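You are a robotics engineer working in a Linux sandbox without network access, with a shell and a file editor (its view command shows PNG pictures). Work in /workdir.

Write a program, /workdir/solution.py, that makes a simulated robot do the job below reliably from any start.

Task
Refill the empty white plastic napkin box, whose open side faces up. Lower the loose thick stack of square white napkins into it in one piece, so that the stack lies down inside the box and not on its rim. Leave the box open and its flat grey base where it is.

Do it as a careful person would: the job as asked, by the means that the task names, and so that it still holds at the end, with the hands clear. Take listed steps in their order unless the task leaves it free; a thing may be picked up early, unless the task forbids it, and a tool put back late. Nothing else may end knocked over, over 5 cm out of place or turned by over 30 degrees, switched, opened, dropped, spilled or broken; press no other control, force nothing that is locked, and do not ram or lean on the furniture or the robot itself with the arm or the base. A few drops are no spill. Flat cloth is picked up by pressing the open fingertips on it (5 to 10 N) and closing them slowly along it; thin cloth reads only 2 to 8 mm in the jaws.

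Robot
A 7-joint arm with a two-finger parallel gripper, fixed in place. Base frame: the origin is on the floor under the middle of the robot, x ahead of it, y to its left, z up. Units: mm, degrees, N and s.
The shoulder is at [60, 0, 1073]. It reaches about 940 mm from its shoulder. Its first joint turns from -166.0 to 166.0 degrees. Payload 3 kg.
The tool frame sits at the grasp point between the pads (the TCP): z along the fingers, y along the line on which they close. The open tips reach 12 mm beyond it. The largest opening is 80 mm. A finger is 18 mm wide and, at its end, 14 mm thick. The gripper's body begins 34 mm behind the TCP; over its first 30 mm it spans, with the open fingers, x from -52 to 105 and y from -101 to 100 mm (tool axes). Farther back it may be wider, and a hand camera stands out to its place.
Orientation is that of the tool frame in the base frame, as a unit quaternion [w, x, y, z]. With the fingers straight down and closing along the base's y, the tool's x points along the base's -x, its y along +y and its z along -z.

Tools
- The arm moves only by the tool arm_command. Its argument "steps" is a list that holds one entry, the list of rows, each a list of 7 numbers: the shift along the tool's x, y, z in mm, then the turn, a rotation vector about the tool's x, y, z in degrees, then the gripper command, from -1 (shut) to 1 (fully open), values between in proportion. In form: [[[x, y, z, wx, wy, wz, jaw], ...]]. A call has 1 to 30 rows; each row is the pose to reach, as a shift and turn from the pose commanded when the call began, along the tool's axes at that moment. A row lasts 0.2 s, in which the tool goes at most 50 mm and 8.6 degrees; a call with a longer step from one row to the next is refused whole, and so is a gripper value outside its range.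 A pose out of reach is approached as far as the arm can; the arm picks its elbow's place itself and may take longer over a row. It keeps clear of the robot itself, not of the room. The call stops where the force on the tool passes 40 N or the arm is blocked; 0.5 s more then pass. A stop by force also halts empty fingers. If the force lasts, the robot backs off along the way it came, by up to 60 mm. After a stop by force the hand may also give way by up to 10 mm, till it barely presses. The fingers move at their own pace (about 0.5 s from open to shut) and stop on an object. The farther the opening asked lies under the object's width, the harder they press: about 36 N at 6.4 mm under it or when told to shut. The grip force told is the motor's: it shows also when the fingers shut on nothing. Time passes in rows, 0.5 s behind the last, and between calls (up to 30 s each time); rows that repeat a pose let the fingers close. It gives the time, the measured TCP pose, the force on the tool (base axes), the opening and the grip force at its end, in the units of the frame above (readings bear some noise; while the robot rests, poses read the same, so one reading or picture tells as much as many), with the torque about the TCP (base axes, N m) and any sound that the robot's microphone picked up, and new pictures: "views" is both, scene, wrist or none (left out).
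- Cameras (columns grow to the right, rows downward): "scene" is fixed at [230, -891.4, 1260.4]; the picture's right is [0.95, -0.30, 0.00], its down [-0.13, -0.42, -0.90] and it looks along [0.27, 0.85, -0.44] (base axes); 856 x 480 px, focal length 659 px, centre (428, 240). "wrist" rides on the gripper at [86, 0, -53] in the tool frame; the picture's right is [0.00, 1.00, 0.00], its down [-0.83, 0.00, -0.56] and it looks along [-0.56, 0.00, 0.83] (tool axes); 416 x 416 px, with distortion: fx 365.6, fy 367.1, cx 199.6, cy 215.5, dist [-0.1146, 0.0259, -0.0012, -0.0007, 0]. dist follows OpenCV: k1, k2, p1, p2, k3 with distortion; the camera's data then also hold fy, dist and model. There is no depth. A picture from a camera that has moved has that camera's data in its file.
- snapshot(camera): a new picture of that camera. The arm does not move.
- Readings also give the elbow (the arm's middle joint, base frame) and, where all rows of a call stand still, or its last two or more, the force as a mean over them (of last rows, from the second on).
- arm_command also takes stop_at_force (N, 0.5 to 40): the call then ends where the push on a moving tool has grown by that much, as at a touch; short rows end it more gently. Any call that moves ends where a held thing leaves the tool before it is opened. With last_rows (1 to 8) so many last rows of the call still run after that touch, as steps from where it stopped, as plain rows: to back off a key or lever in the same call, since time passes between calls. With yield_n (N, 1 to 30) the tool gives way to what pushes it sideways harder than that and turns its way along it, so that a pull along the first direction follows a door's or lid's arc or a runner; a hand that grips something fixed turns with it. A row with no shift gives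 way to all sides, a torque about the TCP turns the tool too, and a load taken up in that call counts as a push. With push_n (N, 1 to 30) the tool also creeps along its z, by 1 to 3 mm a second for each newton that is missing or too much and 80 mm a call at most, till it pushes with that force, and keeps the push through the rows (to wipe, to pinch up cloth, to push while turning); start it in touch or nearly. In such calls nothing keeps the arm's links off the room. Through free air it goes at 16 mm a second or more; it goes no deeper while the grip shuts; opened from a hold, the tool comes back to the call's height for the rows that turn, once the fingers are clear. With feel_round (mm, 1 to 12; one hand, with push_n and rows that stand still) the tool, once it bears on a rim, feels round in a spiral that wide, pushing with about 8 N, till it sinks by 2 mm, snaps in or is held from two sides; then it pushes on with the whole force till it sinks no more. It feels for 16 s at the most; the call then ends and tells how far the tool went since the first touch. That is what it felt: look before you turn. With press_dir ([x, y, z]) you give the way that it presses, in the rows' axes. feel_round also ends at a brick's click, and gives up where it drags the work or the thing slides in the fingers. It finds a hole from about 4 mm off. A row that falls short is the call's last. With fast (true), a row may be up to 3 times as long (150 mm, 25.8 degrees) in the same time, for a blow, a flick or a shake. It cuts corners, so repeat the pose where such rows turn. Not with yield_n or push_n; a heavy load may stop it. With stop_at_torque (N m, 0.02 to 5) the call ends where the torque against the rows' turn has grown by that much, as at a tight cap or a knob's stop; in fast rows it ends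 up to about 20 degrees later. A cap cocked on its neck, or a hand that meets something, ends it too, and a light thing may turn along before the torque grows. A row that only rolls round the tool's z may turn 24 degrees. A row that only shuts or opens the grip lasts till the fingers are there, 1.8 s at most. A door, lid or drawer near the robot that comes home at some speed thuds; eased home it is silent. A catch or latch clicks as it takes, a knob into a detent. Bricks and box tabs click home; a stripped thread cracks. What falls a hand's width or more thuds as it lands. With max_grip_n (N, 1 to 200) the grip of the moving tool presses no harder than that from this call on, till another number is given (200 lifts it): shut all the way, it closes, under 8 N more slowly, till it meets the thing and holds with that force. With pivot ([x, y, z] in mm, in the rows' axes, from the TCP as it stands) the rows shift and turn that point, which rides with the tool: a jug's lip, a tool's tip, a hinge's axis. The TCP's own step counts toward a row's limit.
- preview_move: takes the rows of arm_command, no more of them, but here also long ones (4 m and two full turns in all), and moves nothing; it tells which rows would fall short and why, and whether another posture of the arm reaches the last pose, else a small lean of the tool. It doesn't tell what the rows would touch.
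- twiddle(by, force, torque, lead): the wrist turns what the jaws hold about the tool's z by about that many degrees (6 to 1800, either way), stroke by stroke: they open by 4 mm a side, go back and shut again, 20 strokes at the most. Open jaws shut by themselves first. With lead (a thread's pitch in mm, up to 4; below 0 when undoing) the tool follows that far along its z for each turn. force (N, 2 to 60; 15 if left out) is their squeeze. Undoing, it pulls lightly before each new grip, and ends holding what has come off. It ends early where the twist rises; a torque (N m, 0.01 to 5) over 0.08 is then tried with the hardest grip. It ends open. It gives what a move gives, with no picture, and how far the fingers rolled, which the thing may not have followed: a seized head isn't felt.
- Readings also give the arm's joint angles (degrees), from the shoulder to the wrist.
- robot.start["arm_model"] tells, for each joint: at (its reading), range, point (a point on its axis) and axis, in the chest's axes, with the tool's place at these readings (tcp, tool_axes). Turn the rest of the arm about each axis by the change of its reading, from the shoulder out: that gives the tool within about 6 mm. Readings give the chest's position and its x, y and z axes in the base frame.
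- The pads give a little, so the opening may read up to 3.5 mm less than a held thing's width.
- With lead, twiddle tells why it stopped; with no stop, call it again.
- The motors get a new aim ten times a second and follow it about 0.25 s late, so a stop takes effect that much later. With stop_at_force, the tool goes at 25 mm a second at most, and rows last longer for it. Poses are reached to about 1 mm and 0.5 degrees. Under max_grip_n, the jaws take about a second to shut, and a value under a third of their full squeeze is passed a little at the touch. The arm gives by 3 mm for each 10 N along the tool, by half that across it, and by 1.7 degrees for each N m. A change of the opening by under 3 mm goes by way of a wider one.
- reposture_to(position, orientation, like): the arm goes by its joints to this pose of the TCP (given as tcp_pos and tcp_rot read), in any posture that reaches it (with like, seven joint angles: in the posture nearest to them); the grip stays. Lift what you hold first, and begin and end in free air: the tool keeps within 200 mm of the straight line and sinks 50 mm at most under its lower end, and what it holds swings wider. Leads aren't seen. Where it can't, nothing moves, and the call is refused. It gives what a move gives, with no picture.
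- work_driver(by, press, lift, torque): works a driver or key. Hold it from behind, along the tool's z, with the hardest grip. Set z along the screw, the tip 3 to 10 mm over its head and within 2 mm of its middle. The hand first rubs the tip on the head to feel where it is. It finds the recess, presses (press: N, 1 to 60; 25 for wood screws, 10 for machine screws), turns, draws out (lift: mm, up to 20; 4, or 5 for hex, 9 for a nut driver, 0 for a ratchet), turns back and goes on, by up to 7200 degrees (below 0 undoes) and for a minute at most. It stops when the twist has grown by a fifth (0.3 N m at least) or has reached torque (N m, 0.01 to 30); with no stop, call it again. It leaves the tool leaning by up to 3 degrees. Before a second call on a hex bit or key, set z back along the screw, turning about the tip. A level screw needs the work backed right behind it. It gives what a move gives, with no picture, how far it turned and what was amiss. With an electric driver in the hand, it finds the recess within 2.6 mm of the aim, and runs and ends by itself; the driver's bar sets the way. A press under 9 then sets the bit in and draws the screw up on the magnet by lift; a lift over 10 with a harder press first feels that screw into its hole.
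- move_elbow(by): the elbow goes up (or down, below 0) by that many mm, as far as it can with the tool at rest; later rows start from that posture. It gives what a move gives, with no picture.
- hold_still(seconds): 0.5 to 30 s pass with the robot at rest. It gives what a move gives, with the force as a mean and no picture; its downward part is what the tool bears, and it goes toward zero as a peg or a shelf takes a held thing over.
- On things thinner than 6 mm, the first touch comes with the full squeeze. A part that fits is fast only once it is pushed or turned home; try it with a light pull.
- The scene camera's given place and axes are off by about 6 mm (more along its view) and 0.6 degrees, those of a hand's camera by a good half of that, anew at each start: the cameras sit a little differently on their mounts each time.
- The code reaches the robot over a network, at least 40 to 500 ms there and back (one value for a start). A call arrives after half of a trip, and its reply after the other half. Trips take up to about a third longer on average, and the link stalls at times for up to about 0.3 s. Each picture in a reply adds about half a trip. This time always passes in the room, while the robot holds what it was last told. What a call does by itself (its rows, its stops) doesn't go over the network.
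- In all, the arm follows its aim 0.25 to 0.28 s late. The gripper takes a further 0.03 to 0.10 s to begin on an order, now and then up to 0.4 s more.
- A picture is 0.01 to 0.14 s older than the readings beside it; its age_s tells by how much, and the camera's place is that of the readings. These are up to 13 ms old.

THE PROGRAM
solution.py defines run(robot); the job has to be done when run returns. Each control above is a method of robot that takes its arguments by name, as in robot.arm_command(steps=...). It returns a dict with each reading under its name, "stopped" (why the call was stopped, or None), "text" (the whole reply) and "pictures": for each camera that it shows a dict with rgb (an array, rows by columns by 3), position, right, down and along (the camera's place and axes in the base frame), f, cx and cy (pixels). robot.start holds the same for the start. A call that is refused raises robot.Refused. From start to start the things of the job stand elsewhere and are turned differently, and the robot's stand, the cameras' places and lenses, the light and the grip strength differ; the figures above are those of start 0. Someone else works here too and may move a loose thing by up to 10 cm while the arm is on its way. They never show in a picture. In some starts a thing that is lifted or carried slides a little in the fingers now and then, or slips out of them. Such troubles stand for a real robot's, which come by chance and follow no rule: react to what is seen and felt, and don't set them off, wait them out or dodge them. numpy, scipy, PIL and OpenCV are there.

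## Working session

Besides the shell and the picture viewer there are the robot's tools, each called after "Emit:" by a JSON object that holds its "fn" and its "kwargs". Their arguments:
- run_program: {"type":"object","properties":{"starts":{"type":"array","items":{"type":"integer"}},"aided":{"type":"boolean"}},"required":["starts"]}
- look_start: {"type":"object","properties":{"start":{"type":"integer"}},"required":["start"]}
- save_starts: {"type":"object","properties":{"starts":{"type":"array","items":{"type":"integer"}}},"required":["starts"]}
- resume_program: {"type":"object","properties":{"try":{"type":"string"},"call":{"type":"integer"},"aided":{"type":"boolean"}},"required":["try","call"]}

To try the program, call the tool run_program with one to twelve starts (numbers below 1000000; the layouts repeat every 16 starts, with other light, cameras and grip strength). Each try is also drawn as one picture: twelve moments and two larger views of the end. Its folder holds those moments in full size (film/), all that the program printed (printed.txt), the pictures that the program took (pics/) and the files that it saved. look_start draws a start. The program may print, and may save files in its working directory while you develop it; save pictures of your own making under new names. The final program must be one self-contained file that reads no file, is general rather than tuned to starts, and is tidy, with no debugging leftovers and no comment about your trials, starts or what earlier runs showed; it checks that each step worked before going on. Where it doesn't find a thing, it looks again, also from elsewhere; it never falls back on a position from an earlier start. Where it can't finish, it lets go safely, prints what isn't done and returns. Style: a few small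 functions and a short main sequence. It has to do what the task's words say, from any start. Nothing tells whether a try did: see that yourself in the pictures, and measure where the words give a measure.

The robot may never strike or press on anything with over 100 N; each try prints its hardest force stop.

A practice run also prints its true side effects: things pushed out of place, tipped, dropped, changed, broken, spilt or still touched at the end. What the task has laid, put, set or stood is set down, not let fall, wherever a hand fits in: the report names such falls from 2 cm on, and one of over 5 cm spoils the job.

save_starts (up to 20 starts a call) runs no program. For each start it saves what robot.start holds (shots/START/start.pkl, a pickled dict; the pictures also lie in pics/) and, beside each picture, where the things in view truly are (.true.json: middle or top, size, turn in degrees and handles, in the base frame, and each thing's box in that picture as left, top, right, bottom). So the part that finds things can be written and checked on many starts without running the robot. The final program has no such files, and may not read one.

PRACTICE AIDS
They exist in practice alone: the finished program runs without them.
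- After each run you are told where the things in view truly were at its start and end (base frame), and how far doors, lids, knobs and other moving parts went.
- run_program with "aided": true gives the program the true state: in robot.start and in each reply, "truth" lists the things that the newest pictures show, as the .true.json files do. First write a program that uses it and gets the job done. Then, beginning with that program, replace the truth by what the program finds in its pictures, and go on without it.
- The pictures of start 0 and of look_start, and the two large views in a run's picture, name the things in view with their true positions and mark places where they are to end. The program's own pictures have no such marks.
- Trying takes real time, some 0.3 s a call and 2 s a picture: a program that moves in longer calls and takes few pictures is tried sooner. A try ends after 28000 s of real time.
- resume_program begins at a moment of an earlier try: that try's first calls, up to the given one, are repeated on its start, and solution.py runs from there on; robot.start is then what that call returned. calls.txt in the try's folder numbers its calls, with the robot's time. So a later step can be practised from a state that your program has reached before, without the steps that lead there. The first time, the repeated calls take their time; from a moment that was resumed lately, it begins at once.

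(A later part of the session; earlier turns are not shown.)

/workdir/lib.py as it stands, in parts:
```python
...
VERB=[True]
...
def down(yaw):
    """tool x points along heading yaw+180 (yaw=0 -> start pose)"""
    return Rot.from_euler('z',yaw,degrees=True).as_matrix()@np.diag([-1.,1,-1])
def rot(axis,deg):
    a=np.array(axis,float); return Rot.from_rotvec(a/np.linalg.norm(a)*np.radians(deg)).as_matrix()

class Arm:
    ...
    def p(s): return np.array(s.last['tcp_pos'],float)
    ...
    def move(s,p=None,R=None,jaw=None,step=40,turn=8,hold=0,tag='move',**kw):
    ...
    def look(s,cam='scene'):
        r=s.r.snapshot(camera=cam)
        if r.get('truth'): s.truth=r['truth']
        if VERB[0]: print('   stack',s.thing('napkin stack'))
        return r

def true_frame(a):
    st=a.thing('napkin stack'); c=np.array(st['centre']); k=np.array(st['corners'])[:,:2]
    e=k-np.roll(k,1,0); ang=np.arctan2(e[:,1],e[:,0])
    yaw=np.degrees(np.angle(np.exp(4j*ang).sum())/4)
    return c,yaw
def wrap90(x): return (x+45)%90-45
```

Emit:
{"fn": "run_program", "kwargs": {"starts": [1,2,3,4,5,6,7,8,9,10,11,15], "aided": true}}

```text
start 1: the program ran to its end; ended at 38 s after 16 calls; force stops 0; side effects: none; picture: runs/007_start1/film.png
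truly, at the start (base frame, mm): napkin stack middle [438.0, 368.0, 767.0]
truly, at the end (base frame, mm): napkin stack middle [583.0, 165.0, 769.0]; napkin box top [583.0, 167.0, 753.0], turned -97.0 degrees; napkin box middle [583.0, 167.0, 780.0], turned -97.0 degrees
start    t=0.0 err=[0. 0. 0.] q7=-20.1 gap=80.2 gf=0.1 stack=[438.0, 368.0, 767.0] box=None
seek     t=2.6 err=[-0.6 -0.9  1.8] q7=0.3 gap=80.2 gf=0.1 stack=[438.0, 368.0, 767.0] box=([580.0, 167.0, 780.0], -98.0)
b1       t=5.4 err=[-0.5 -0.1 -0.4] q7=48.0 gap=80.2 gf=0.0 stack=[438.0, 368.0, 767.0] box=([580.0, 167.0, 780.0], -98.0)
b2       t=8.0 err=[ 1.6 -0.   0. ] q7=2.3 gap=80.2 gf=0.2 stack=[438.0, 368.0, 767.0] box=([580.0, 167.0, 780.0], -98.0)
b3       t=10.9 err=[ 0.3 -0.1 -0.6] q7=-54.9 gap=80.2 gf=0.1 stack=[438.0, 368.0, 767.0] box=([580.0, 167.0, 780.0], -98.0)
s1       t=12.8 err=[-0.8  0.2  1.8] q7=-69.0 gap=80.2 gf=0.0 stack=[438.0, 368.0, 767.0] box=([580.0, 167.0, 780.0], -98.0)
s2       t=16.2 err=[-0.8  1.3 -0.4] q7=47.3 gap=80.2 gf=0.1 stack=[438.0, 368.0, 767.0] box=([580.0, 167.0, 780.0], -98.0)
pre      t=17.6 err=[-0.6  1.   0.2] q7=55.9 gap=64.0 gf=0.0 stack=[438.0, 368.0, 767.0] box=([580.0, 167.0, 780.0], -98.0)
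grip     t=22.7 err=[-0.1  0.2  0.9] q7=62.0 gap=24.9 gf=20.3 stack=[441.0, 369.0, 767.0] box=([580.0, 167.0, 780.0], -98.0)
      c_in_tool=[-63.2   0.5  15.9] dyaw=  0.5
lift     t=25.5 err=[-0.3  0.6  0. ] q7=49.5 gap=24.9 gf=19.9 stack=[440.0, 369.0, 860.0] box=([580.0, 167.0, 780.0], -98.0)
      c_in_tool=[-62.3   0.2  20. ] dyaw=  0.8
over     t=29.3 err=[-1.3 -0.8  0.8] q7=-9.6 gap=24.6 gf=18.9 stack=[580.0, 168.0, 852.0] box=([580.0, 167.0, 780.0], -98.0)
      c_in_tool=[-61.7   0.8  21.6] dyaw=  2.7
mid      t=31.6 err=[ 0.2 -0.5 -0.2] q7=-7.0 gap=24.6 gf=19.0 stack=[582.0, 168.0, 815.0] box=([580.0, 167.0, 780.0], -98.0)
      c_in_tool=[-61.7   0.8  20.5] dyaw=  3.0
low      t=33.5 err=[ 1.3 -0.3 -0.1] q7=-5.5 gap=24.6 gf=19.5 stack=[582.0, 167.0, 791.0] box=([581.0, 167.0, 780.0], -97.0)
      c_in_tool=[-62.2   0.5  21. ] dyaw=  2.7
end      t=37.7 err=[-1.2  0.5  0.5] q7=-6.7 gap=79.4 gf=0.0 stack=[583.0, 165.0, 769.0] box=([583.0, 167.0, 780.0], -97.0)

start 2: the program crashed; ended at 3 s after 1 calls; force stops 0; side effects: none; picture: runs/007_start2/film.png
truly, at the start (base frame, mm): napkin stack middle [438.0, 368.0, 767.0]
truly, at the end (base frame, mm): napkin stack middle [438.0, 368.0, 767.0]; napkin box top [730.0, 362.0, 753.0], turned -144.0 degrees
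start    t=0.0 err=[0. 0. 0.] q7=-1.6 gap=80.1 gf=0.1 stack=[438.0, 368.0, 767.0] box=None
seek     t=2.3 err=[ 3.3  0.2 -1. ] q7=3.0 gap=80.1 gf=0.0 stack=[438.0, 368.0, 767.0] box=None
Traceback (most recent call last):
  File "solution.py", line 32, in run
    phi=np.degrees(np.arctan2(S['b'][1],S['b'][0]-60))
                              ~^^^^^
KeyError: 'b'

start 3: the program ran to its end; ended at 38 s after 16 calls; force stops 0; side effects: none; picture: runs/007_start3/film.png
truly, at the start (base frame, mm): napkin stack middle [368.0, 368.0, 767.0]; napkin wrapper middle [247.0, 655.0, 769.0]
truly, at the end (base frame, mm): napkin stack middle [581.0, 261.0, 769.0]; napkin box top [583.0, 263.0, 753.0], turned 55.0 degrees; napkin box middle [583.0, 263.0, 780.0], turned 55.0 degrees; napkin box base middle [596.0, 596.0, 757.0], turned -43.0 degrees
start    t=0.0 err=[0. 0. 0.] q7=67.0 gap=80.0 gf=0.0 stack=[368.0, 368.0, 767.0] box=None
seek     t=2.0 err=[ 0.2 -0.  -0.1] q7=15.1 gap=80.0 gf=0.0 stack=[368.0, 368.0, 767.0] box=([582.0, 263.0, 780.0], 55.0)
b1       t=4.6 err=[ 0.2  0.3 -0.3] q7=39.8 gap=80.0 gf=0.0 stack=[368.0, 368.0, 767.0] box=([582.0, 263.0, 780.0], 55.0)
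b2       t=7.2 err=[0.5 0.4 0.7] q7=-6.0 gap=80.0 gf=0.0 stack=[368.0, 368.0, 767.0] box=([582.0, 263.0, 780.0], 55.0)
b3       t=10.3 err=[0.1 0.2 0.3] q7=-63.5 gap=80.0 gf=0.0 stack=[368.0, 368.0, 767.0] box=([582.0, 263.0, 780.0], 55.0)
s1       t=12.1 err=[ 1.5 -0.9 -0.3] q7=-63.6 gap=80.0 gf=0.0 stack=[368.0, 368.0, 767.0] box=([582.0, 263.0, 780.0], 55.0)
s2       t=15.7 err=[ 0.7 -0.1 -0.2] q7=43.3 gap=80.0 gf=0.1 stack=[368.0, 368.0, 767.0] box=([582.0, 263.0, 780.0], 55.0)
pre      t=17.1 err=[1.4 0.2 0.2] q7=46.1 gap=64.1 gf=0.0 stack=[368.0, 368.0, 767.0] box=([582.0, 263.0, 780.0], 55.0)
grip     t=22.6 err=[-0.1 -0.3  0.2] q7=41.7 gap=24.1 gf=22.2 stack=[371.0, 369.0, 767.0] box=([582.0, 263.0, 780.0], 55.0)
      c_in_tool=[-63.2   0.8  15.3] dyaw=  1.2
lift     t=25.5 err=[-0.1 -0.4 -0.8] q7=48.2 gap=24.0 gf=22.0 stack=[370.0, 369.0, 859.0] box=([582.0, 263.0, 780.0], 55.0)
      c_in_tool=[-62.2   1.   20.2] dyaw=  1.8
over     t=29.1 err=[-0.6 -0.7  0.2] q7=9.8 gap=23.8 gf=21.6 stack=[584.0, 262.0, 852.0] box=([582.0, 263.0, 780.0], 55.0)
      c_in_tool=[-61.9   0.7  20.7] dyaw=  2.9
mid      t=31.4 err=[ 0.6  0.1 -0.4] q7=8.2 gap=23.8 gf=21.7 stack=[585.0, 263.0, 815.0] box=([582.0, 263.0, 780.0], 55.0)
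      c_in_tool=[-62.1   0.5  20.1] dyaw=  2.9
low      t=33.4 err=[0.1 0.2 0.2] q7=7.2 gap=23.8 gf=21.5 stack=[582.0, 263.0, 791.0] box=([582.0, 263.0, 780.0], 55.0)
      c_in_tool=[-62.    0.8  21.2] dyaw=  2.7
end      t=37.6 err=[0.3 0.  0.2] q7=8.2 gap=79.4 gf=0.1 stack=[581.0, 261.0, 769.0] box=([583.0, 263.0, 780.0], 55.0)

start 4: the program crashed; ended at 3 s after 1 calls; force stops 0; side effects: none; picture: runs/007_start4/film.png
truly, at the start (base frame, mm): napkin stack middle [332.0, -474.0, 767.0]
truly, at the end (base frame, mm): napkin stack middle [332.0, -474.0, 767.0]; napkin box top [393.0, -781.0, 753.0], turned 146.0 degrees
start    t=0.0 err=[0. 0. 0.] q7=-88.6 gap=79.9 gf=0.0 stack=[332.0, -474.0, 767.0] box=None
seek     t=3.0 err=[-0.5 -0.2 -0.2] q7=20.1 gap=79.9 gf=0.0 stack=[332.0, -474.0, 767.0] box=None
Traceback (most recent call last):
  File "solution.py", line 32, in run
    phi=np.degrees(np.arctan2(S['b'][1],S['b'][0]-60))
                              ~^^^^^
KeyError: 'b'

start 5: the program crashed; ended at 3 s after 1 calls; force stops 0; side effects: none; picture: runs/007_start5/film.png
truly, at the start (base frame, mm): napkin stack middle [403.0, 332.0, 767.0]; napkin wrapper middle [283.0, 619.0, 769.0]
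truly, at the end (base frame, mm): napkin stack middle [403.0, 332.0, 767.0]
start    t=0.0 err=[0. 0. 0.] q7=54.7 gap=80.3 gf=0.1 stack=[403.0, 332.0, 767.0] box=None
seek     t=2.2 err=[-1.1 -1.3  1. ] q7=11.9 gap=80.3 gf=0.1 stack=[403.0, 332.0, 767.0] box=None
Traceback (most recent call last):
  File "solution.py", line 32, in run
    phi=np.degrees(np.arctan2(S['b'][1],S['b'][0]-60))
                              ~^^^^^
KeyError: 'b'

start 6: the program ran to its end; ended at 36 s after 15 calls; force stops 0; side effects: none; picture: runs/007_start6/film.png
truly, at the start (base frame, mm): napkin stack middle [438.0, 368.0, 767.0]; napkin box top [643.0, 289.0, 753.0], turned 138.0 degrees; napkin box middle [643.0, 289.0, 780.0], turned 138.0 degrees
truly, at the end (base frame, mm): napkin stack middle [642.0, 288.0, 769.0]; napkin box top [644.0, 288.0, 753.0], turned 138.0 degrees; napkin box middle [644.0, 288.0, 780.0], turned 138.0 degrees; napkin box base middle [666.0, 596.0, 757.0], turned -43.0 degrees
start    t=0.0 err=[0. 0. 0.] q7=46.4 gap=80.0 gf=0.2 stack=[438.0, 368.0, 767.0] box=([643.0, 289.0, 780.0], 138.0)
b1       t=2.4 err=[-0.6 -0.2  0.4] q7=47.0 gap=80.0 gf=0.1 stack=[438.0, 368.0, 767.0] box=([643.0, 289.0, 780.0], 138.0)
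b2       t=5.0 err=[-1.2  0.  -0.1] q7=-2.4 gap=80.0 gf=0.1 stack=[438.0, 368.0, 767.0] box=([643.0, 289.0, 780.0], 138.0)
b3       t=8.1 err=[ 0.8  0.1 -0.4] q7=-61.5 gap=80.0 gf=0.0 stack=[438.0, 368.0, 767.0] box=([643.0, 289.0, 780.0], 138.0)
s1       t=9.9 err=[ 0.4 -0.6  0.1] q7=-67.5 gap=80.0 gf=0.0 stack=[438.0, 368.0, 767.0] box=([643.0, 289.0, 780.0], 138.0)
s2       t=13.3 err=[ 0.1 -1.   0.5] q7=40.0 gap=80.0 gf=0.0 stack=[438.0, 368.0, 767.0] box=([643.0, 289.0, 780.0], 138.0)
pre      t=14.7 err=[ 0.7 -2.1  0.6] q7=43.4 gap=64.1 gf=0.0 stack=[438.0, 368.0, 767.0] box=([643.0, 289.0, 780.0], 138.0)
grip     t=20.6 err=[-1.4 -0.4  0.6] q7=44.8 gap=24.6 gf=21.5 stack=[439.0, 368.0, 767.0] box=([643.0, 289.0, 780.0], 138.0)
      c_in_tool=[-62.4   0.1  15.5] dyaw=  0.7
lift     t=23.4 err=[-0.2  0.1 -0. ] q7=42.9 gap=24.6 gf=20.9 stack=[439.0, 368.0, 859.0] box=([643.0, 289.0, 780.0], 138.0)
      c_in_tool=[-61.3  -0.2  20.7] dyaw=  1.0
over     t=26.9 err=[ 0.2 -0.6  0.1] q7=21.1 gap=24.6 gf=21.3 stack=[646.0, 289.0, 852.0] box=([643.0, 289.0, 780.0], 138.0)
      c_in_tool=[-61.1   0.3  20.9] dyaw=  2.5
mid      t=29.1 err=[-0.4 -1.7  0.6] q7=20.6 gap=24.6 gf=21.0 stack=[645.0, 287.0, 815.0] box=([643.0, 289.0, 780.0], 138.0)
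      c_in_tool=[-61.6   0.   21.2] dyaw=  2.7
low      t=31.2 err=[ 0.2 -0.8 -0.1] q7=20.5 gap=24.6 gf=21.0 stack=[644.0, 288.0, 791.0] box=([643.0, 289.0, 780.0], 138.0)
      c_in_tool=[-61.9   0.2  21. ] dyaw=  2.7
end      t=36.0 err=[ 0.7 -0.7 -0.2] q7=19.3 gap=79.7 gf=0.0 stack=[642.0, 288.0, 769.0] box=([644.0, 288.0, 780.0], 138.0)

start 7: the program ran to its end; ended at 34 s after 15 calls; force stops 0; side effects: none; picture: runs/007_start7/film.png
truly, at the start (base frame, mm): napkin stack middle [403.0, 332.0, 767.0]; napkin box top [564.0, 232.0, 753.0], turned -32.0 degrees; napkin box middle [564.0, 232.0, 780.0], turned -32.0 degrees
truly, at the end (base frame, mm): napkin stack middle [562.0, 232.0, 769.0]; napkin box top [565.0, 232.0, 753.0], turned -32.0 degrees; napkin box middle [565.0, 232.0, 780.0], turned -32.0 degrees; napkin box base middle [631.0, 560.0, 757.0], turned -43.0 degrees
start    t=0.0 err=[0. 0. 0.] q7=6.8 gap=80.0 gf=0.1 stack=[403.0, 332.0, 767.0] box=([564.0, 232.0, 780.0], -32.0)
b1       t=2.2 err=[ 2.  -0.3 -1.3] q7=47.3 gap=80.0 gf=0.1 stack=[403.0, 332.0, 767.0] box=([564.0, 232.0, 780.0], -32.0)
b2       t=4.8 err=[-0.7 -1.1  0.4] q7=0.9 gap=80.0 gf=0.1 stack=[403.0, 332.0, 767.0] box=([564.0, 232.0, 780.0], -32.0)
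b3       t=7.8 err=[-0.7  0.5  0.1] q7=-56.2 gap=80.0 gf=0.1 stack=[403.0, 332.0, 767.0] box=([564.0, 232.0, 780.0], -32.0)
s1       t=9.6 err=[-0.7  1.5  1.7] q7=-71.2 gap=80.0 gf=0.1 stack=[403.0, 332.0, 767.0] box=([564.0, 232.0, 780.0], -32.0)
s2       t=12.9 err=[0.3 0.4 0.3] q7=41.0 gap=80.0 gf=0.0 stack=[403.0, 332.0, 767.0] box=([564.0, 232.0, 780.0], -32.0)
pre      t=14.3 err=[-0.3 -0.4 -0.9] q7=50.5 gap=64.0 gf=0.0 stack=[403.0, 332.0, 767.0] box=([564.0, 232.0, 780.0], -32.0)
grip     t=19.3 err=[-0.8 -0.4  0.7] q7=59.4 gap=24.0 gf=21.7 stack=[405.0, 333.0, 767.0] box=([564.0, 232.0, 780.0], -32.0)
      c_in_tool=[-63.    1.   15.6] dyaw=  1.6
lift     t=22.1 err=[-1.3 -0.1 -0.3] q7=43.6 gap=24.3 gf=21.7 stack=[404.0, 333.0, 860.0] box=([564.0, 232.0, 780.0], -32.0)
      c_in_tool=[-62.4   0.8  19.6] dyaw=  2.1
over     t=25.1 err=[ 0.5 -0.  -0.9] q7=15.9 gap=24.3 gf=21.9 stack=[567.0, 232.0, 852.0] box=([564.0, 232.0, 780.0], -32.0)
      c_in_tool=[-61.9   0.5  19.8] dyaw=  2.8
mid      t=27.3 err=[-0.2  0.3 -0.2] q7=17.8 gap=24.3 gf=21.9 stack=[566.0, 233.0, 816.0] box=([564.0, 232.0, 780.0], -32.0)
      c_in_tool=[-62.    0.8  19.5] dyaw=  2.8
low      t=29.3 err=[ 0.8 -0.2  0.3] q7=18.5 gap=24.3 gf=21.3 stack=[565.0, 232.0, 793.0] box=([564.0, 232.0, 780.0], -32.0)
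      c_in_tool=[-62.    0.7  19.5] dyaw=  3.0
end      t=33.6 err=[0.5 0.1 2. ] q7=15.5 gap=79.7 gf=0.2 stack=[562.0, 232.0, 769.0] box=([565.0, 232.0, 780.0], -32.0)

start 8: the program ran to its end; ended at 31 s after 12 calls; force stops 0; side effects: none; picture: runs/007_start8/film.png
truly, at the start (base frame, mm): napkin stack middle [438.0, 368.0, 767.0]; napkin box top [561.0, 218.0, 753.0], turned 34.0 degrees; napkin box middle [561.0, 218.0, 780.0], turned 34.0 degrees
truly, at the end (base frame, mm): napkin stack middle [533.0, 195.0, 799.0]; napkin box top [623.0, 178.0, 753.0], turned 73.0 degrees; napkin box middle [623.0, 178.0, 780.0], turned 73.0 degrees; napkin box base middle [666.0, 596.0, 757.0], turned -43.0 degrees
start    t=0.0 err=[0. 0. 0.] q7=6.3 gap=79.9 gf=0.0 stack=[438.0, 368.0, 767.0] box=([561.0, 218.0, 780.0], 34.0)
b1       t=2.2 err=[ 2.9  0.8 -2.4] q7=46.6 gap=79.9 gf=0.0 stack=[438.0, 368.0, 767.0] box=([561.0, 218.0, 780.0], 34.0)
b2       t=4.8 err=[-1.   0.8  0.5] q7=0.9 gap=79.9 gf=0.2 stack=[438.0, 368.0, 767.0] box=([561.0, 218.0, 780.0], 34.0)
b3       t=7.8 err=[-0.5  0.   0.5] q7=-56.2 gap=79.9 gf=0.1 stack=[438.0, 368.0, 767.0] box=([561.0, 218.0, 780.0], 34.0)
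s1       t=9.4 err=[-0.6 -1.6  1. ] q7=-67.9 gap=79.9 gf=0.0 stack=[438.0, 368.0, 767.0] box=([561.0, 218.0, 780.0], 34.0)
s2       t=12.8 err=[-0.6 -0.3  0. ] q7=42.8 gap=79.9 gf=0.1 stack=[438.0, 368.0, 767.0] box=([561.0, 218.0, 780.0], 34.0)
pre      t=14.2 err=[-0.6  1.7  0.9] q7=49.7 gap=63.9 gf=0.1 stack=[438.0, 368.0, 767.0] box=([561.0, 218.0, 780.0], 34.0)
grip     t=20.0 err=[-0.6  0.7  0. ] q7=54.2 gap=22.8 gf=20.9 stack=[442.0, 369.0, 768.0] box=([561.0, 218.0, 780.0], 34.0)
      c_in_tool=[-64.6  -0.3  14.1] dyaw= -0.1
lift     t=22.9 err=[-0.5 -0.7 -0.3] q7=45.7 gap=20.9 gf=20.0 stack=[435.0, 367.0, 840.0] box=([561.0, 218.0, 780.0], 34.0)
      c_in_tool=[-57.7  -0.   39.4] dyaw=  3.4
over     t=26.1 err=[-0.8  0.3  0.4] q7=33.8 gap=17.0 gf=20.5 stack=[526.0, 243.0, 816.0] box=([600.0, 188.0, 780.0], 59.0)
      c_in_tool=[-20.6  15.3  66.6] dyaw= 42.1
over     t=28.1 err=[0.  0.6 1.3] q7=39.1 gap=4.7 gf=20.4 stack=[551.0, 201.0, 820.0] box=([619.0, 179.0, 780.0], 71.0)
      c_in_tool=[31.1  3.1 74.3] dyaw= -4.2
move       t=30.7 p=[641.3 193.  885.6] F=[ 0.8 -0.1  0.2] T=[-0.02, 0.04, -0.01] gap=0.0 gf=29.6 stop=stopped in row 10: the held thing left the tool; the commanded pose is now the measured one
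over     t=30.7 err=[0. 0. 0.] q7=8.6 gap=0.0 gf=29.6 stack=[533.0, 195.0, 799.0] box=([623.0, 178.0, 780.0], 73.0)
      c_in_tool=[ 84.7  24.6 107. ] dyaw= -1.9

start 9: the program crashed; ended at 2 s after 1 calls; force stops 0; side effects: none; picture: runs/007_start9/film.png
truly, at the start (base frame, mm): napkin stack middle [438.0, 438.0, 767.0]
truly, at the end (base frame, mm): napkin stack middle [438.0, 438.0, 767.0]; napkin box top [704.0, 498.0, 753.0], turned -142.0 degrees
start    t=0.0 err=[0. 0. 0.] q7=19.2 gap=80.2 gf=0.1 stack=[438.0, 438.0, 767.0] box=None
seek     t=1.9 err=[-0.5 -0.5 -0.7] q7=6.9 gap=80.2 gf=0.1 stack=[438.0, 438.0, 767.0] box=None
Traceback (most recent call last):
  File "solution.py", line 32, in run
    phi=np.degrees(np.arctan2(S['b'][1],S['b'][0]-60))
                              ~^^^^^
KeyError: 'b'

start 10: the program ran to its end; ended at 38 s after 15 calls; force stops 0; side effects: none; picture: runs/007_start10/film.png
truly, at the start (base frame, mm): napkin stack middle [570.0, -100.0, 767.0]; napkin box top [503.0, -389.0, 753.0], turned 83.0 degrees; napkin box middle [503.0, -389.0, 780.0], turned 83.0 degrees
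truly, at the end (base frame, mm): napkin stack middle [502.0, -387.0, 769.0]; napkin box top [503.0, -389.0, 753.0], turned 83.0 degrees; napkin box middle [503.0, -389.0, 780.0], turned 83.0 degrees
start    t=0.0 err=[0. 0. 0.] q7=-28.5 gap=80.1 gf=0.1 stack=[570.0, -100.0, 767.0] box=([503.0, -389.0, 780.0], 83.0)
b1       t=3.6 err=[-0.3 -0.5  1.1] q7=44.8 gap=80.1 gf=0.2 stack=[570.0, -100.0, 767.0] box=([503.0, -389.0, 780.0], 83.0)
b2       t=6.4 err=[0.4 1.2 0. ] q7=-1.5 gap=80.1 gf=0.0 stack=[570.0, -100.0, 767.0] box=([503.0, -389.0, 780.0], 83.0)
b3       t=9.5 err=[-0.5  0.2  0.1] q7=-59.6 gap=80.1 gf=0.1 stack=[570.0, -100.0, 767.0] box=([503.0, -389.0, 780.0], 83.0)
s1       t=11.7 err=[-0.5 -0.1 -1.6] q7=-67.4 gap=80.1 gf=0.1 stack=[570.0, -100.0, 767.0] box=([503.0, -389.0, 780.0], 83.0)
s2       t=15.0 err=[-0.3 -0.   0.6] q7=28.5 gap=80.1 gf=0.1 stack=[570.0, -100.0, 767.0] box=([503.0, -389.0, 780.0], 83.0)
pre      t=16.6 err=[1.  0.5 0.2] q7=33.7 gap=63.9 gf=0.1 stack=[570.0, -100.0, 767.0] box=([503.0, -389.0, 780.0], 83.0)
grip     t=21.0 err=[ 0.3 -0.1  0.7] q7=35.9 gap=23.8 gf=23.2 stack=[572.0, -101.0, 767.0] box=([503.0, -389.0, 780.0], 83.0)
      c_in_tool=[-61.9   0.2  15.8] dyaw=  0.2
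lift     t=24.0 err=[ 0.2  0.7 -0.4] q7=31.6 gap=23.7 gf=23.5 stack=[571.0, -100.0, 858.0] box=([503.0, -389.0, 780.0], 83.0)
      c_in_tool=[-61.1  -0.2  21.7] dyaw=  1.1
over     t=28.2 err=[ 1.3  1.1 -0.7] q7=8.7 gap=23.7 gf=23.1 stack=[507.0, -390.0, 851.0] box=([503.0, -389.0, 780.0], 83.0)
      c_in_tool=[-61.1   0.7  21.3] dyaw=  1.1
mid      t=30.7 err=[ 0.6  0.1 -0.2] q7=8.7 gap=23.7 gf=23.1 stack=[505.0, -391.0, 814.0] box=([503.0, -389.0, 780.0], 83.0)
      c_in_tool=[-61.7   0.6  21.5] dyaw=  1.3
low      t=32.9 err=[0.3 0.8 0. ] q7=8.4 gap=23.7 gf=22.6 stack=[503.0, -389.0, 791.0] box=([503.0, -389.0, 780.0], 83.0)
      c_in_tool=[-61.6   0.1  21.2] dyaw=  1.5
end      t=37.5 err=[-1.3 -0.3 -0.8] q7=7.5 gap=79.9 gf=0.0 stack=[502.0, -387.0, 769.0] box=([503.0, -389.0, 780.0], 83.0)

start 11: the program ran to its end; ended at 37 s after 15 calls; force stops 0; side effects: none; picture: runs/007_start11/film.png
truly, at the start (base frame, mm): napkin stack middle [438.0, 368.0, 767.0]; napkin box top [681.0, 343.0, 753.0], turned 27.0 degrees; napkin wrapper middle [318.0, 655.0, 769.0]; napkin box middle [681.0, 343.0, 780.0], turned 27.0 degrees
truly, at the end (base frame, mm): napkin stack middle [681.0, 342.0, 769.0]; napkin box top [682.0, 344.0, 753.0], turned 27.0 degrees; napkin box middle [682.0, 344.0, 780.0], turned 27.0 degrees; napkin box base middle [666.0, 596.0, 757.0], turned -43.0 degrees
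start    t=0.0 err=[0. 0. 0.] q7=54.9 gap=79.7 gf=0.1 stack=[438.0, 368.0, 767.0] box=([681.0, 343.0, 780.0], 27.0)
b1       t=2.7 err=[ 0.8 -0.2  0.2] q7=52.3 gap=79.7 gf=0.0 stack=[438.0, 368.0, 767.0] box=([681.0, 343.0, 780.0], 27.0)
b2       t=5.5 err=[-0.2 -0.6 -0.1] q7=-2.9 gap=79.7 gf=0.1 stack=[438.0, 368.0, 767.0] box=([681.0, 343.0, 780.0], 27.0)
b3       t=8.6 err=[-0.2 -0.   0.3] q7=-64.4 gap=79.7 gf=0.1 stack=[438.0, 368.0, 767.0] box=([681.0, 343.0, 780.0], 27.0)
s1       t=10.8 err=[ 0.4  0.4 -0.6] q7=-67.1 gap=79.7 gf=0.1 stack=[438.0, 368.0, 767.0] box=([681.0, 343.0, 780.0], 27.0)
s2       t=14.3 err=[0.3 0.  0.8] q7=40.3 gap=79.7 gf=0.0 stack=[438.0, 368.0, 767.0] box=([681.0, 343.0, 780.0], 27.0)
pre      t=15.8 err=[ 0.4 -0.2 -0.7] q7=43.9 gap=64.2 gf=0.1 stack=[438.0, 368.0, 767.0] box=([681.0, 343.0, 780.0], 27.0)
grip     t=21.2 err=[ 0.2 -0.4  0.1] q7=45.1 gap=24.8 gf=21.0 stack=[441.0, 368.0, 767.0] box=([681.0, 343.0, 780.0], 27.0)
      c_in_tool=[-62.8   0.1  15.2] dyaw=  0.8
lift     t=24.2 err=[-0.7 -0.1  0. ] q7=43.2 gap=24.8 gf=21.4 stack=[439.0, 368.0, 860.0] box=([681.0, 343.0, 780.0], 27.0)
      c_in_tool=[-61.7  -0.   20. ] dyaw=  1.0
over     t=28.3 err=[-0.5 -0.4  0.3] q7=-36.0 gap=24.4 gf=19.6 stack=[681.0, 345.0, 850.0] box=([681.0, 343.0, 780.0], 27.0)
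      c_in_tool=[-61.8   0.5  22.9] dyaw=  2.3
mid      t=30.7 err=[-0.1 -0.1 -0.1] q7=-35.4 gap=24.4 gf=20.7 stack=[682.0, 344.0, 813.0] box=([681.0, 343.0, 780.0], 27.0)
      c_in_tool=[-61.2   0.2  22.6] dyaw=  2.5
low      t=32.9 err=[-0.3 -0.3 -0.2] q7=-35.1 gap=24.4 gf=20.0 stack=[681.0, 343.0, 791.0] box=([681.0, 343.0, 780.0], 27.0)
      c_in_tool=[-61.7   0.8  20.9] dyaw=  2.3
end      t=37.2 err=[-0.5 -0.3  0.4] q7=-34.9 gap=79.7 gf=0.0 stack=[681.0, 342.0, 769.0] box=([682.0, 344.0, 780.0], 27.0)

start 15: the program ran to its end; ended at 39 s after 15 calls; force stops 0; side effects: none; picture: runs/007_start15/film.png
truly, at the start (base frame, mm): napkin stack middle [520.0, -100.0, 767.0]; napkin box top [356.0, -251.0, 753.0], turned -84.0 degrees; napkin box middle [356.0, -251.0, 780.0], turned -84.0 degrees
truly, at the end (base frame, mm): napkin stack middle [354.0, -251.0, 769.0]; napkin box top [356.0, -251.0, 753.0], turned -84.0 degrees; napkin box middle [356.0, -251.0, 780.0], turned -84.0 degrees
start    t=0.0 err=[0. 0. 0.] q7=-69.1 gap=79.6 gf=0.1 stack=[520.0, -100.0, 767.0] box=([356.0, -251.0, 780.0], -84.0)
b1       t=3.6 err=[ 0.3  0.  -0.9] q7=38.3 gap=79.6 gf=0.0 stack=[520.0, -100.0, 767.0] box=([356.0, -251.0, 780.0], -84.0)
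b2       t=6.4 err=[ 0.4 -0.2  0.2] q7=-9.2 gap=79.6 gf=0.0 stack=[520.0, -100.0, 767.0] box=([356.0, -251.0, 780.0], -84.0)
b3       t=9.7 err=[0.  0.6 0.1] q7=-60.3 gap=79.6 gf=0.1 stack=[520.0, -100.0, 767.0] box=([356.0, -251.0, 780.0], -84.0)
s1       t=11.7 err=[-0.   0.3 -0.3] q7=-72.2 gap=79.6 gf=0.1 stack=[520.0, -100.0, 767.0] box=([356.0, -251.0, 780.0], -84.0)
s2       t=15.1 err=[-0.2  0.5  0.1] q7=29.2 gap=79.6 gf=0.1 stack=[520.0, -100.0, 767.0] box=([356.0, -251.0, 780.0], -84.0)
pre      t=16.7 err=[-0.1  1.7  0.6] q7=39.3 gap=63.9 gf=0.0 stack=[520.0, -100.0, 767.0] box=([356.0, -251.0, 780.0], -84.0)
grip     t=22.2 err=[-0.   0.1  0.8] q7=50.4 gap=24.6 gf=20.6 stack=[523.0, -101.0, 767.0] box=([356.0, -251.0, 780.0], -84.0)
      c_in_tool=[-63.    1.   15.8] dyaw=  0.5
lift     t=25.3 err=[ 0.3  0.7 -0.1] q7=29.3 gap=24.1 gf=20.7 stack=[522.0, -100.0, 858.0] box=([356.0, -251.0, 780.0], -84.0)
      c_in_tool=[-61.8   0.5  21.8] dyaw=  1.0
over     t=28.9 err=[-1.4  0.2 -0.2] q7=-4.0 gap=24.0 gf=20.5 stack=[357.0, -253.0, 851.0] box=([356.0, -251.0, 780.0], -84.0)
      c_in_tool=[-62.    0.4  21.4] dyaw=  2.6
mid      t=31.4 err=[-0.2  0.1  0.1] q7=-1.3 gap=24.0 gf=20.2 stack=[357.0, -252.0, 814.0] box=([356.0, -251.0, 780.0], -84.0)
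      c_in_tool=[-61.6   0.4  22. ] dyaw=  2.9
low      t=33.6 err=[ 0.3  0.1 -0.2] q7=1.0 gap=24.0 gf=19.8 stack=[356.0, -251.0, 791.0] box=([356.0, -251.0, 780.0], -84.0)
      c_in_tool=[-61.6   0.1  21.1] dyaw=  2.9
end      t=38.7 err=[-0.1 -0.7 -1.3] q7=-0.8 gap=80.2 gf=0.0 stack=[354.0, -251.0, 769.0] box=([356.0, -251.0, 780.0], -84.0)
```

```bash
cd /workdir; cat > solution.py <<'EOF'
import sys,pickle,json; sys.path.insert(0,'/workdir')
from lib import *
VERB[0]=False
Arm.log=lambda s,t:None
def rel(a,head):
    c,yaw=true_frame(a); d=down(head).T@(c-a.p)
    return dict(gap=a.last['finger_gap'],gf=a.last['finger_force'],d=d.round(1).tolist(),dyaw=round(wrap90(yaw+45-head),1))
def trial(a,rng,home,out,REC):
    c,yaw=true_frame(a)
    phi=np.degrees(np.arctan2(c[1],c[0]-60))
    P=dict(lean=float(rng.choice([0,12,18,24])),d0=round(rng.uniform(48,61),1),z=round(rng.uniform(774,783),1),f=float(rng.choice([20,25,30])),lat=round(rng.uniform(-1.5,1.5),1),ye=round(rng.uniform(-1,1),1))
    head=phi+wrap90(yaw+45-phi)+P['ye']
    H=down(head); R=H@rot([0,1,0],-P['lean'])
    g=c+H[:,0]*P['d0']+H[:,1]*P['lat']; g[2]=P['z']
    a.move(g+[0,0,32],R,jaw=.85,step=48)
    a.move(g,R,step=12,hold=1)
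    a.move(jaw=-1,hold=4,max_grip_n=P['f']); 
    a.look('wrist'); P['closed']=rel(a,head); P['zt']=round(a.p[2],1)
    r=a.move(a.cp+[0,0,32],step=10)
    if not r['stopped']:
        t=home+H[:,0]*62; t[2]=a.cp[2]
        r=a.move(t,step=15,hold=1)
    s=a.look('wrist'); P['lifted']=rel(a,head); P['stop']=bool(r['stopped'])
    REC.append(dict(tag='held',pics=s['pictures'],p=a.p,R=a.R,truth=a.truth,gap=a.last['finger_gap'],P=P)); pickle.dump(REC,open('rec.pkl','wb'))
    a.move(a.cp*[1,1,0]+[0,0,P['z']+3],step=10)
    a.move(jaw=.85,hold=1)
    a.move(a.cp+[0,0,32],views='wrist')
    out.write(json.dumps(P)+'\n'); out.flush()
def run(robot):
    a=Arm(robot); rng=np.random.default_rng(int(abs(a.p[0])*10+abs(a.p[1])*1000))
    out=open('trials.txt','w'); REC=[]
    c,yaw=true_frame(a); phi=np.degrees(np.arctan2(c[1],c[0]-60)); H=down(phi+wrap90(yaw+45-phi))
    a.move(c+H[:,0]*60+[0,0,110],H,step=48,views='wrist')
    home=true_frame(a)[0].astype(float)
    for k in range(9): trial(a,rng,home,out,REC)
EOF
```

```text
(no output)
```

Emit:
{"fn": "run_program", "kwargs": {"starts": [16,18,20,21,25,26,28,29,30,34,36,37], "aided": true}}

```text
start 16: the program ran to its end; ended at 105 s after 91 calls; force stops 0; side effects: none; picture: runs/008_start16/film.png
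truly, at the start (base frame, mm): napkin stack middle [520.0, -100.0, 767.0]; napkin box top [499.0, -327.0, 753.0], turned -65.0 degrees; napkin box middle [499.0, -327.0, 780.0], turned -65.0 degrees
truly, at the end (base frame, mm): napkin stack middle [526.0, -103.0, 767.0]; napkin box middle [499.0, -327.0, 780.0], turned -65.0 degrees; napkin wrapper middle [638.0, 188.0, 769.0]; napkin box base middle [842.0, -100.0, 757.0], turned -88.0 degrees

start 18: the program ran to its end; ended at 105 s after 91 calls; force stops 0; side effects: none; picture: runs/008_start18/film.png
truly, at the start (base frame, mm): napkin stack middle [438.0, 368.0, 767.0]; napkin box top [730.0, 362.0, 753.0], turned -144.0 degrees
truly, at the end (base frame, mm): napkin stack middle [431.0, 368.0, 767.0]; napkin wrapper middle [318.0, 655.0, 769.0]; napkin box middle [730.0, 362.0, 780.0], turned -144.0 degrees; napkin box base middle [666.0, 596.0, 757.0], turned -43.0 degrees

start 20: the program ran to its end; ended at 98 s after 91 calls; force stops 0; side effects: none; picture: runs/008_start20/film.png
truly, at the start (base frame, mm): napkin stack middle [332.0, -474.0, 767.0]
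truly, at the end (base frame, mm): napkin stack middle [331.0, -469.0, 767.0]; napkin wrapper middle [619.0, -353.0, 769.0]; napkin box middle [393.0, -781.0, 780.0], turned 146.0 degrees; napkin box base middle [560.0, -702.0, 757.0], turned -133.0 degrees

start 21: the program ran to its end; ended at 101 s after 91 calls; force stops 0; side effects: none; picture: runs/008_start21/film.png
truly, at the start (base frame, mm): napkin stack middle [403.0, 332.0, 767.0]
truly, at the end (base frame, mm): napkin stack middle [416.0, 339.0, 767.0]; napkin wrapper middle [282.0, 619.0, 769.0]; napkin box base middle [631.0, 561.0, 757.0], turned -43.0 degrees

start 25: the program ran to its end; ended at 131 s after 91 calls; force stops 0; side effects: none; picture: runs/008_start25/film.png
truly, at the start (base frame, mm): napkin stack middle [438.0, 438.0, 767.0]
truly, at the end (base frame, mm): napkin stack middle [435.0, 437.0, 767.0]; napkin wrapper middle [318.0, 725.0, 769.0]; napkin box middle [704.0, 498.0, 780.0], turned -142.0 degrees; napkin box base middle [666.0, 666.0, 757.0], turned -43.0 degrees

start 26: the program ran to its end; ended at 94 s after 91 calls; force stops 0; side effects: none; picture: runs/008_start26/film.png
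truly, at the start (base frame, mm): napkin stack middle [570.0, -100.0, 767.0]; napkin box middle [503.0, -389.0, 780.0], turned 83.0 degrees
truly, at the end (base frame, mm): napkin stack middle [572.0, -102.0, 767.0]; napkin wrapper middle [688.0, 188.0, 769.0]; napkin box middle [503.0, -389.0, 780.0], turned 83.0 degrees; napkin box base middle [892.0, -100.0, 757.0], turned -88.0 degrees

start 28: the program ran to its end; ended at 141 s after 91 calls; force stops 0; side effects: none; picture: runs/008_start28/film.png
truly, at the start (base frame, mm): napkin stack middle [403.0, 403.0, 767.0]; napkin box top [618.0, 335.0, 753.0], turned -147.0 degrees; napkin box middle [618.0, 335.0, 780.0], turned -147.0 degrees
truly, at the end (base frame, mm): napkin stack middle [396.0, 403.0, 767.0]; napkin box middle [618.0, 335.0, 780.0], turned -147.0 degrees; napkin wrapper middle [283.0, 690.0, 769.0]; napkin box base middle [631.0, 631.0, 757.0], turned -43.0 degrees

start 29: the program ran to its end; ended at 106 s after 91 calls; force stops 0; side effects: none; picture: runs/008_start29/film.png
truly, at the start (base frame, mm): napkin stack middle [438.0, 438.0, 767.0]; napkin box top [717.0, 359.0, 753.0], turned -59.0 degrees; napkin box middle [717.0, 359.0, 780.0], turned -59.0 degrees
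truly, at the end (base frame, mm): napkin stack middle [428.0, 438.0, 767.0]; napkin wrapper middle [318.0, 725.0, 769.0]; napkin box middle [717.0, 359.0, 780.0], turned -59.0 degrees; napkin box base middle [666.0, 666.0, 757.0], turned -43.0 degrees

start 30: the program ran to its end; ended at 111 s after 91 calls; force stops 0; side effects: none; picture: runs/008_start30/film.png
truly, at the start (base frame, mm): napkin stack middle [368.0, 368.0, 767.0]; napkin box top [511.0, 114.0, 753.0], turned 48.0 degrees; napkin box middle [511.0, 114.0, 780.0], turned 48.0 degrees
truly, at the end (base frame, mm): napkin stack middle [368.0, 361.0, 767.0]; napkin box middle [511.0, 114.0, 780.0], turned 48.0 degrees; napkin box base middle [596.0, 596.0, 757.0], turned -43.0 degrees; napkin wrapper middle [247.0, 655.0, 769.0]

start 34: the program ran to its end; ended at 105 s after 91 calls; force stops 0; side effects: none; picture: runs/008_start34/film.png
truly, at the start (base frame, mm): napkin stack middle [438.0, 368.0, 767.0]
truly, at the end (base frame, mm): napkin stack middle [441.0, 367.0, 767.0]; napkin wrapper middle [318.0, 655.0, 769.0]; napkin box middle [730.0, 362.0, 780.0], turned -144.0 degrees; napkin box base middle [666.0, 596.0, 757.0], turned -43.0 degrees

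start 36: the program ran to its end; ended at 105 s after 91 calls; force stops 0; side effects: none; picture: runs/008_start36/film.png
truly, at the start (base frame, mm): napkin stack middle [332.0, -474.0, 767.0]
truly, at the end (base frame, mm): napkin stack middle [332.0, -471.0, 767.0]; napkin wrapper middle [619.0, -353.0, 769.0]; napkin box base middle [560.0, -702.0, 757.0], turned -133.0 degrees; napkin box middle [393.0, -781.0, 780.0], turned 146.0 degrees

start 37: the program ran to its end; ended at 109 s after 91 calls; force stops 0; side effects: none; picture: runs/008_start37/film.png
truly, at the start (base frame, mm): napkin stack middle [403.0, 332.0, 767.0]; napkin wrapper middle [282.0, 619.0, 769.0]
truly, at the end (base frame, mm): napkin stack middle [396.0, 330.0, 767.0]; napkin wrapper middle [282.0, 619.0, 769.0]; napkin box base middle [631.0, 561.0, 757.0], turned -43.0 degrees
```

```bash
cd /workdir; cat > an.py <<'EOF'
import glob,json,sys
T=[]
for pat in sys.argv[1:]:
  for f in sorted(glob.glob(f'runs/{pat}_*/trials.txt')):
    for k,l in enumerate(open(f)):
        P=json.loads(l); P['run']=f.split('/')[1][9:]+f'.{k}'; T.append(P)
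T.sort(key=lambda P:(P['lean'],P['d0']))
for P in T:
    c,l=P['closed'],P['lifted']; sag=l['d'][2]-c['d'][2]
    print(f"{P['run']:5s} L{P['lean']:2.0f} d{P['d0']:3.0f} z{P['zt']:4.0f} f{c['gf']:3.0f} | {-c['d'][0]:3.0f} gap{c['gap']:3.0f}>{l['gap']:2.0f} sag{sag:3.0f} yaw{l['dyaw']:3.0f} {'STOP' if P['stop'] else ''}{'***' if sag>9 else ''}")
EOF
python3 an.py 008
```

```text
36.6  L 0 d 48 z 774 f 27 |  53 gap 41>41 sag  2 yaw  0 
36.7  L 0 d 49 z 780 f 20 |  53 gap 42>41 sag  2 yaw  0 
26.2  L 0 d 49 z 776 f 21 |  54 gap 42>42 sag  3 yaw -1 
16.6  L 0 d 50 z 780 f 15 |  62 gap 28>26 sag  5 yaw  0 
28.8  L 0 d 50 z 777 f 16 |  54 gap 43>43 sag  2 yaw -0 
30.6  L 0 d 50 z 778 f 22 |  53 gap 43>42 sag  3 yaw  0 
20.5  L 0 d 51 z 781 f 15 |  53 gap 44>42 sag 13 yaw  0 ***
28.4  L 0 d 51 z 780 f 26 |  67 gap 17>16 sag 16 yaw  0 ***
16.5  L 0 d 52 z 783 f 23 |  55 gap 35>35 sag 14 yaw  3 ***
34.6  L 0 d 52 z 780 f 25 |  53 gap 40>39 sag  2 yaw -0 
37.7  L 0 d 52 z 775 f 25 |  53 gap 40>40 sag  1 yaw  0 
18.8  L 0 d 53 z 774 f 18 |  54 gap 43>42 sag  7 yaw  1 
20.3  L 0 d 54 z 783 f 25 |  53 gap 39>38 sag 13 yaw  2 ***
37.4  L 0 d 54 z 780 f 23 |  53 gap 40>40 sag  2 yaw -0 
37.8  L 0 d 54 z 781 f 17 |  53 gap 42>41 sag  2 yaw -0 
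18.0  L 0 d 56 z 781 f 20 |  63 gap 25>25 sag  3 yaw  1 
25.6  L 0 d 58 z 781 f 25 |  62 gap 24>25 sag  5 yaw  0 
29.6  L 0 d 58 z 779 f 21 |  62 gap 26>26 sag  4 yaw  0 
20.1  L 0 d 58 z 780 f 27 |  62 gap 24>24 sag  5 yaw  1 
25.0  L 0 d 60 z 782 f 24 |  62 gap 24>24 sag  5 yaw  1 
26.8  L 0 d 60 z 780 f 20 |  62 gap 26>26 sag  5 yaw  0 
18.5  L 0 d 61 z 775 f 28 |  63 gap 24>24 sag  2 yaw  0 
20.0  L 0 d 61 z 775 f 27 |  63 gap 25>25 sag  2 yaw -0 
30.7  L12 d 49 z 774 f 22 |  54 gap 44>44 sag  1 yaw  0 
30.2  L12 d 49 z 777 f 20 |  55 gap 42>41 sag 12 yaw  0 ***
29.5  L12 d 50 z 774 f 17 |  55 gap 42>40 sag 13 yaw  0 ***
29.2  L12 d 51 z 776 f 26 |  55 gap 39>39 sag  3 yaw  0 
28.1  L12 d 52 z 776 f 17 |  55 gap 43>31 sag 14 yaw  1 ***
28.5  L12 d 52 z 781 f 16 |  55 gap 42>40 sag 13 yaw  2 ***
18.1  L12 d 53 z 780 f 17 |  56 gap 42>40 sag 13 yaw  2 ***
26.6  L12 d 53 z 775 f 20 |  57 gap 38>36 sag 13 yaw  1 ***
18.6  L12 d 53 z 780 f 17 |  55 gap 41>40 sag 12 yaw  2 ***
16.3  L12 d 54 z 782 f 19 |  55 gap 39>38 sag 14 yaw  2 ***
26.0  L12 d 54 z 776 f 20 |  55 gap 41>40 sag 12 yaw  1 ***
37.5  L12 d 55 z 778 f 24 |  55 gap 39>39 sag 13 yaw  1 ***
21.1  L12 d 55 z 780 f 18 |  56 gap 39>38 sag 12 yaw  5 ***
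26.7  L12 d 56 z 782 f 21 |  56 gap 39>38 sag 13 yaw  2 ***
20.4  L12 d 57 z 782 f 16 |  57 gap 40>39 sag 14 yaw  2 ***
28.7  L12 d 57 z 778 f 26 |  55 gap 39>38 sag 12 yaw  2 ***
16.0  L12 d 58 z 776 f 26 |  60 gap 32>29 sag 14 yaw -0 ***
28.3  L12 d 58 z 779 f 26 |  64 gap 24>23 sag 14 yaw  2 ***
25.5  L12 d 59 z 776 f 17 |  61 gap 32>31 sag 13 yaw  1 ***
30.4  L12 d 59 z 776 f 22 |  62 gap 29>28 sag 14 yaw  0 ***
21.4  L12 d 59 z 782 f 31 |  58 gap 32>31 sag 13 yaw  3 ***
21.8  L12 d 59 z 774 f  2 |  74 gap 16> 9 sag 16 yaw  2 ***
29.1  L12 d 60 z 783 f 21 |  64 gap 23>23 sag  5 yaw  1 
30.1  L12 d 60 z 781 f 22 |  68 gap 18>17 sag 15 yaw  2 ***
36.3  L12 d 60 z 778 f 27 |  62 gap 27>26 sag 15 yaw -6 ***
25.2  L12 d 60 z 777 f 25 |  60 gap 30>29 sag 13 yaw  0 ***
36.1  L12 d 60 z 776 f 20 |  64 gap 26>24 sag 13 yaw  2 ***
18.4  L12 d 60 z 775 f 19 |  64 gap 26>24 sag 14 yaw  2 ***
28.2  L12 d 61 z 774 f 25 |  66 gap 23>21 sag 15 yaw  2 ***
25.7  L12 d 61 z 779 f 17 |  61 gap 31>30 sag 14 yaw  0 ***
28.0  L12 d 61 z 778 f 26 |  60 gap 30>29 sag 13 yaw  0 ***
20.6  L18 d 48 z 778 f 16 |  56 gap 42>42 sag 13 yaw  1 ***
21.2  L18 d 49 z 776 f 31 |  52 gap 42>42 sag 13 yaw  1 ***
25.4  L18 d 49 z 779 f 24 |  47 gap 55>54 sag 11 yaw  2 ***
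16.7  L18 d 50 z 777 f 18 |  52 gap 47>45 sag 13 yaw  2 ***
30.5  L18 d 50 z 777 f 20 |  53 gap 46>46 sag 13 yaw -2 ***
36.0  L18 d 51 z 781 f 17 |  56 gap 40>39 sag 13 yaw  2 ***
18.7  L18 d 51 z 781 f 28 |  56 gap 35>35 sag 13 yaw  2 ***
20.7  L18 d 51 z 783 f 23 |  70 gap 16> 8 sag 14 yaw  1 ***
21.3  L18 d 51 z 776 f 32 |  52 gap 43>42 sag 12 yaw  2 ***
36.4  L18 d 52 z 778 f 28 |  63 gap 26>25 sag 14 yaw -4 ***
30.8  L18 d 53 z 775 f 22 |  53 gap 45>45 sag 12 yaw  0 ***
36.2  L18 d 54 z 783 f 17 |  56 gap 40>38 sag 13 yaw  3 ***
25.3  L18 d 54 z 781 f 23 |  56 gap 37>36 sag 14 yaw  2 ***
16.2  L18 d 55 z 779 f 17 |  58 gap 38>37 sag 13 yaw  2 ***
29.4  L18 d 56 z 777 f 18 |  56 gap 41>40 sag 13 yaw  2 ***
20.8  L18 d 56 z 777 f 26 |  56 gap 38>38 sag 12 yaw  2 ***
28.6  L18 d 56 z 782 f 24 |  56 gap 37>36 sag 13 yaw  2 ***
36.8  L18 d 56 z 777 f 21 |  56 gap 40>39 sag 12 yaw  2 ***
21.7  L18 d 57 z 775 f 21 |  56 gap 39>39 sag 13 yaw  2 ***
34.3  L18 d 57 z 777 f 26 |  65 gap 22>22 sag 13 yaw  1 ***
29.0  L18 d 57 z 783 f 21 |  58 gap 38>37 sag 13 yaw  2 ***
34.2  L18 d 59 z 778 f 27 |  65 gap 23>23 sag 13 yaw  1 ***
30.0  L18 d 59 z 781 f 21 |  66 gap 23>22 sag 14 yaw  2 ***
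26.3  L18 d 59 z 778 f 20 |  62 gap 30>30 sag 14 yaw -0 ***
37.6  L18 d 60 z 782 f 25 |  59 gap 34>33 sag 13 yaw  1 ***
26.5  L18 d 60 z 782 f 20 |  60 gap 34>34 sag 14 yaw  2 ***
25.1  L18 d 60 z 776 f 17 |  61 gap 32>32 sag 14 yaw  1 ***
16.8  L18 d 60 z 773 f 23 |  65 gap 24>21 sag 15 yaw  1 ***
21.6  L24 d 48 z 781 f 17 |  48 gap 57>31 sag 17 yaw 20 ***
29.8  L24 d 49 z 781 f 20 |  52 gap 49>42 sag 16 yaw -9 ***
34.1  L24 d 49 z 786 f 19 |  47 gap 52>30 sag 17 yaw  0 ***
37.0  L24 d 49 z 787 f 22 |  48 gap 44>30 sag 16 yaw 10 ***
29.7  L24 d 51 z 775 f 17 |  53 gap 47>47 sag 12 yaw  2 ***
36.5  L24 d 51 z 774 f 21 |  53 gap 47>46 sag 12 yaw  1 ***
37.3  L24 d 51 z 784 f 24 |  56 gap 36>36 sag 12 yaw -0 ***
34.8  L24 d 53 z 776 f 26 |  63 gap 27>27 sag 13 yaw  0 ***
29.3  L24 d 53 z 776 f 17 |  57 gap 41>41 sag 13 yaw  2 ***
21.0  L24 d 53 z 778 f 31 |  58 gap 35>34 sag  7 yaw  2 
37.2  L24 d 53 z 776 f 25 |  54 gap 44>44 sag 13 yaw  2 ***
34.5  L24 d 55 z 780 f 18 |  58 gap 38>37 sag 13 yaw  2 ***
34.0  L24 d 55 z 777 f 20 |  56 gap 40>40 sag 12 yaw  2 ***
16.4  L24 d 56 z 782 f 23 |  58 gap 36>35 sag 13 yaw  2 ***
26.4  L24 d 56 z 781 f 20 |  57 gap 38>38 sag 13 yaw  2 ***
20.2  L24 d 57 z 781 f 16 |  57 gap 40>40 sag 13 yaw  2 ***
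16.1  L24 d 57 z 779 f 24 |  57 gap 37>36 sag 13 yaw  1 ***
25.8  L24 d 57 z 781 f 26 |  57 gap 35>35 sag 13 yaw  2 ***
21.5  L24 d 57 z 783 f 16 |  61 gap 32>21 sag 14 yaw  4 ***
26.1  L24 d 58 z 775 f 22 |  62 gap 30>30 sag 14 yaw  0 ***
34.4  L24 d 58 z 782 f 26 |  68 gap 19>19 sag 14 yaw  2 ***
18.2  L24 d 59 z 781 f 20 |  57 gap 38>38 sag 13 yaw  2 ***
18.3  L24 d 59 z 781 f 28 |  58 gap 33>33 sag 12 yaw  2 ***
37.1  L24 d 59 z 778 f 24 |  57 gap 37>36 sag 13 yaw  3 ***
30.3  L24 d 60 z 776 f 20 |  62 gap 29>29 sag 14 yaw -0 ***
34.7  L24 d 61 z 779 f 21 |  66 gap 21>21 sag 14 yaw  1 ***
```

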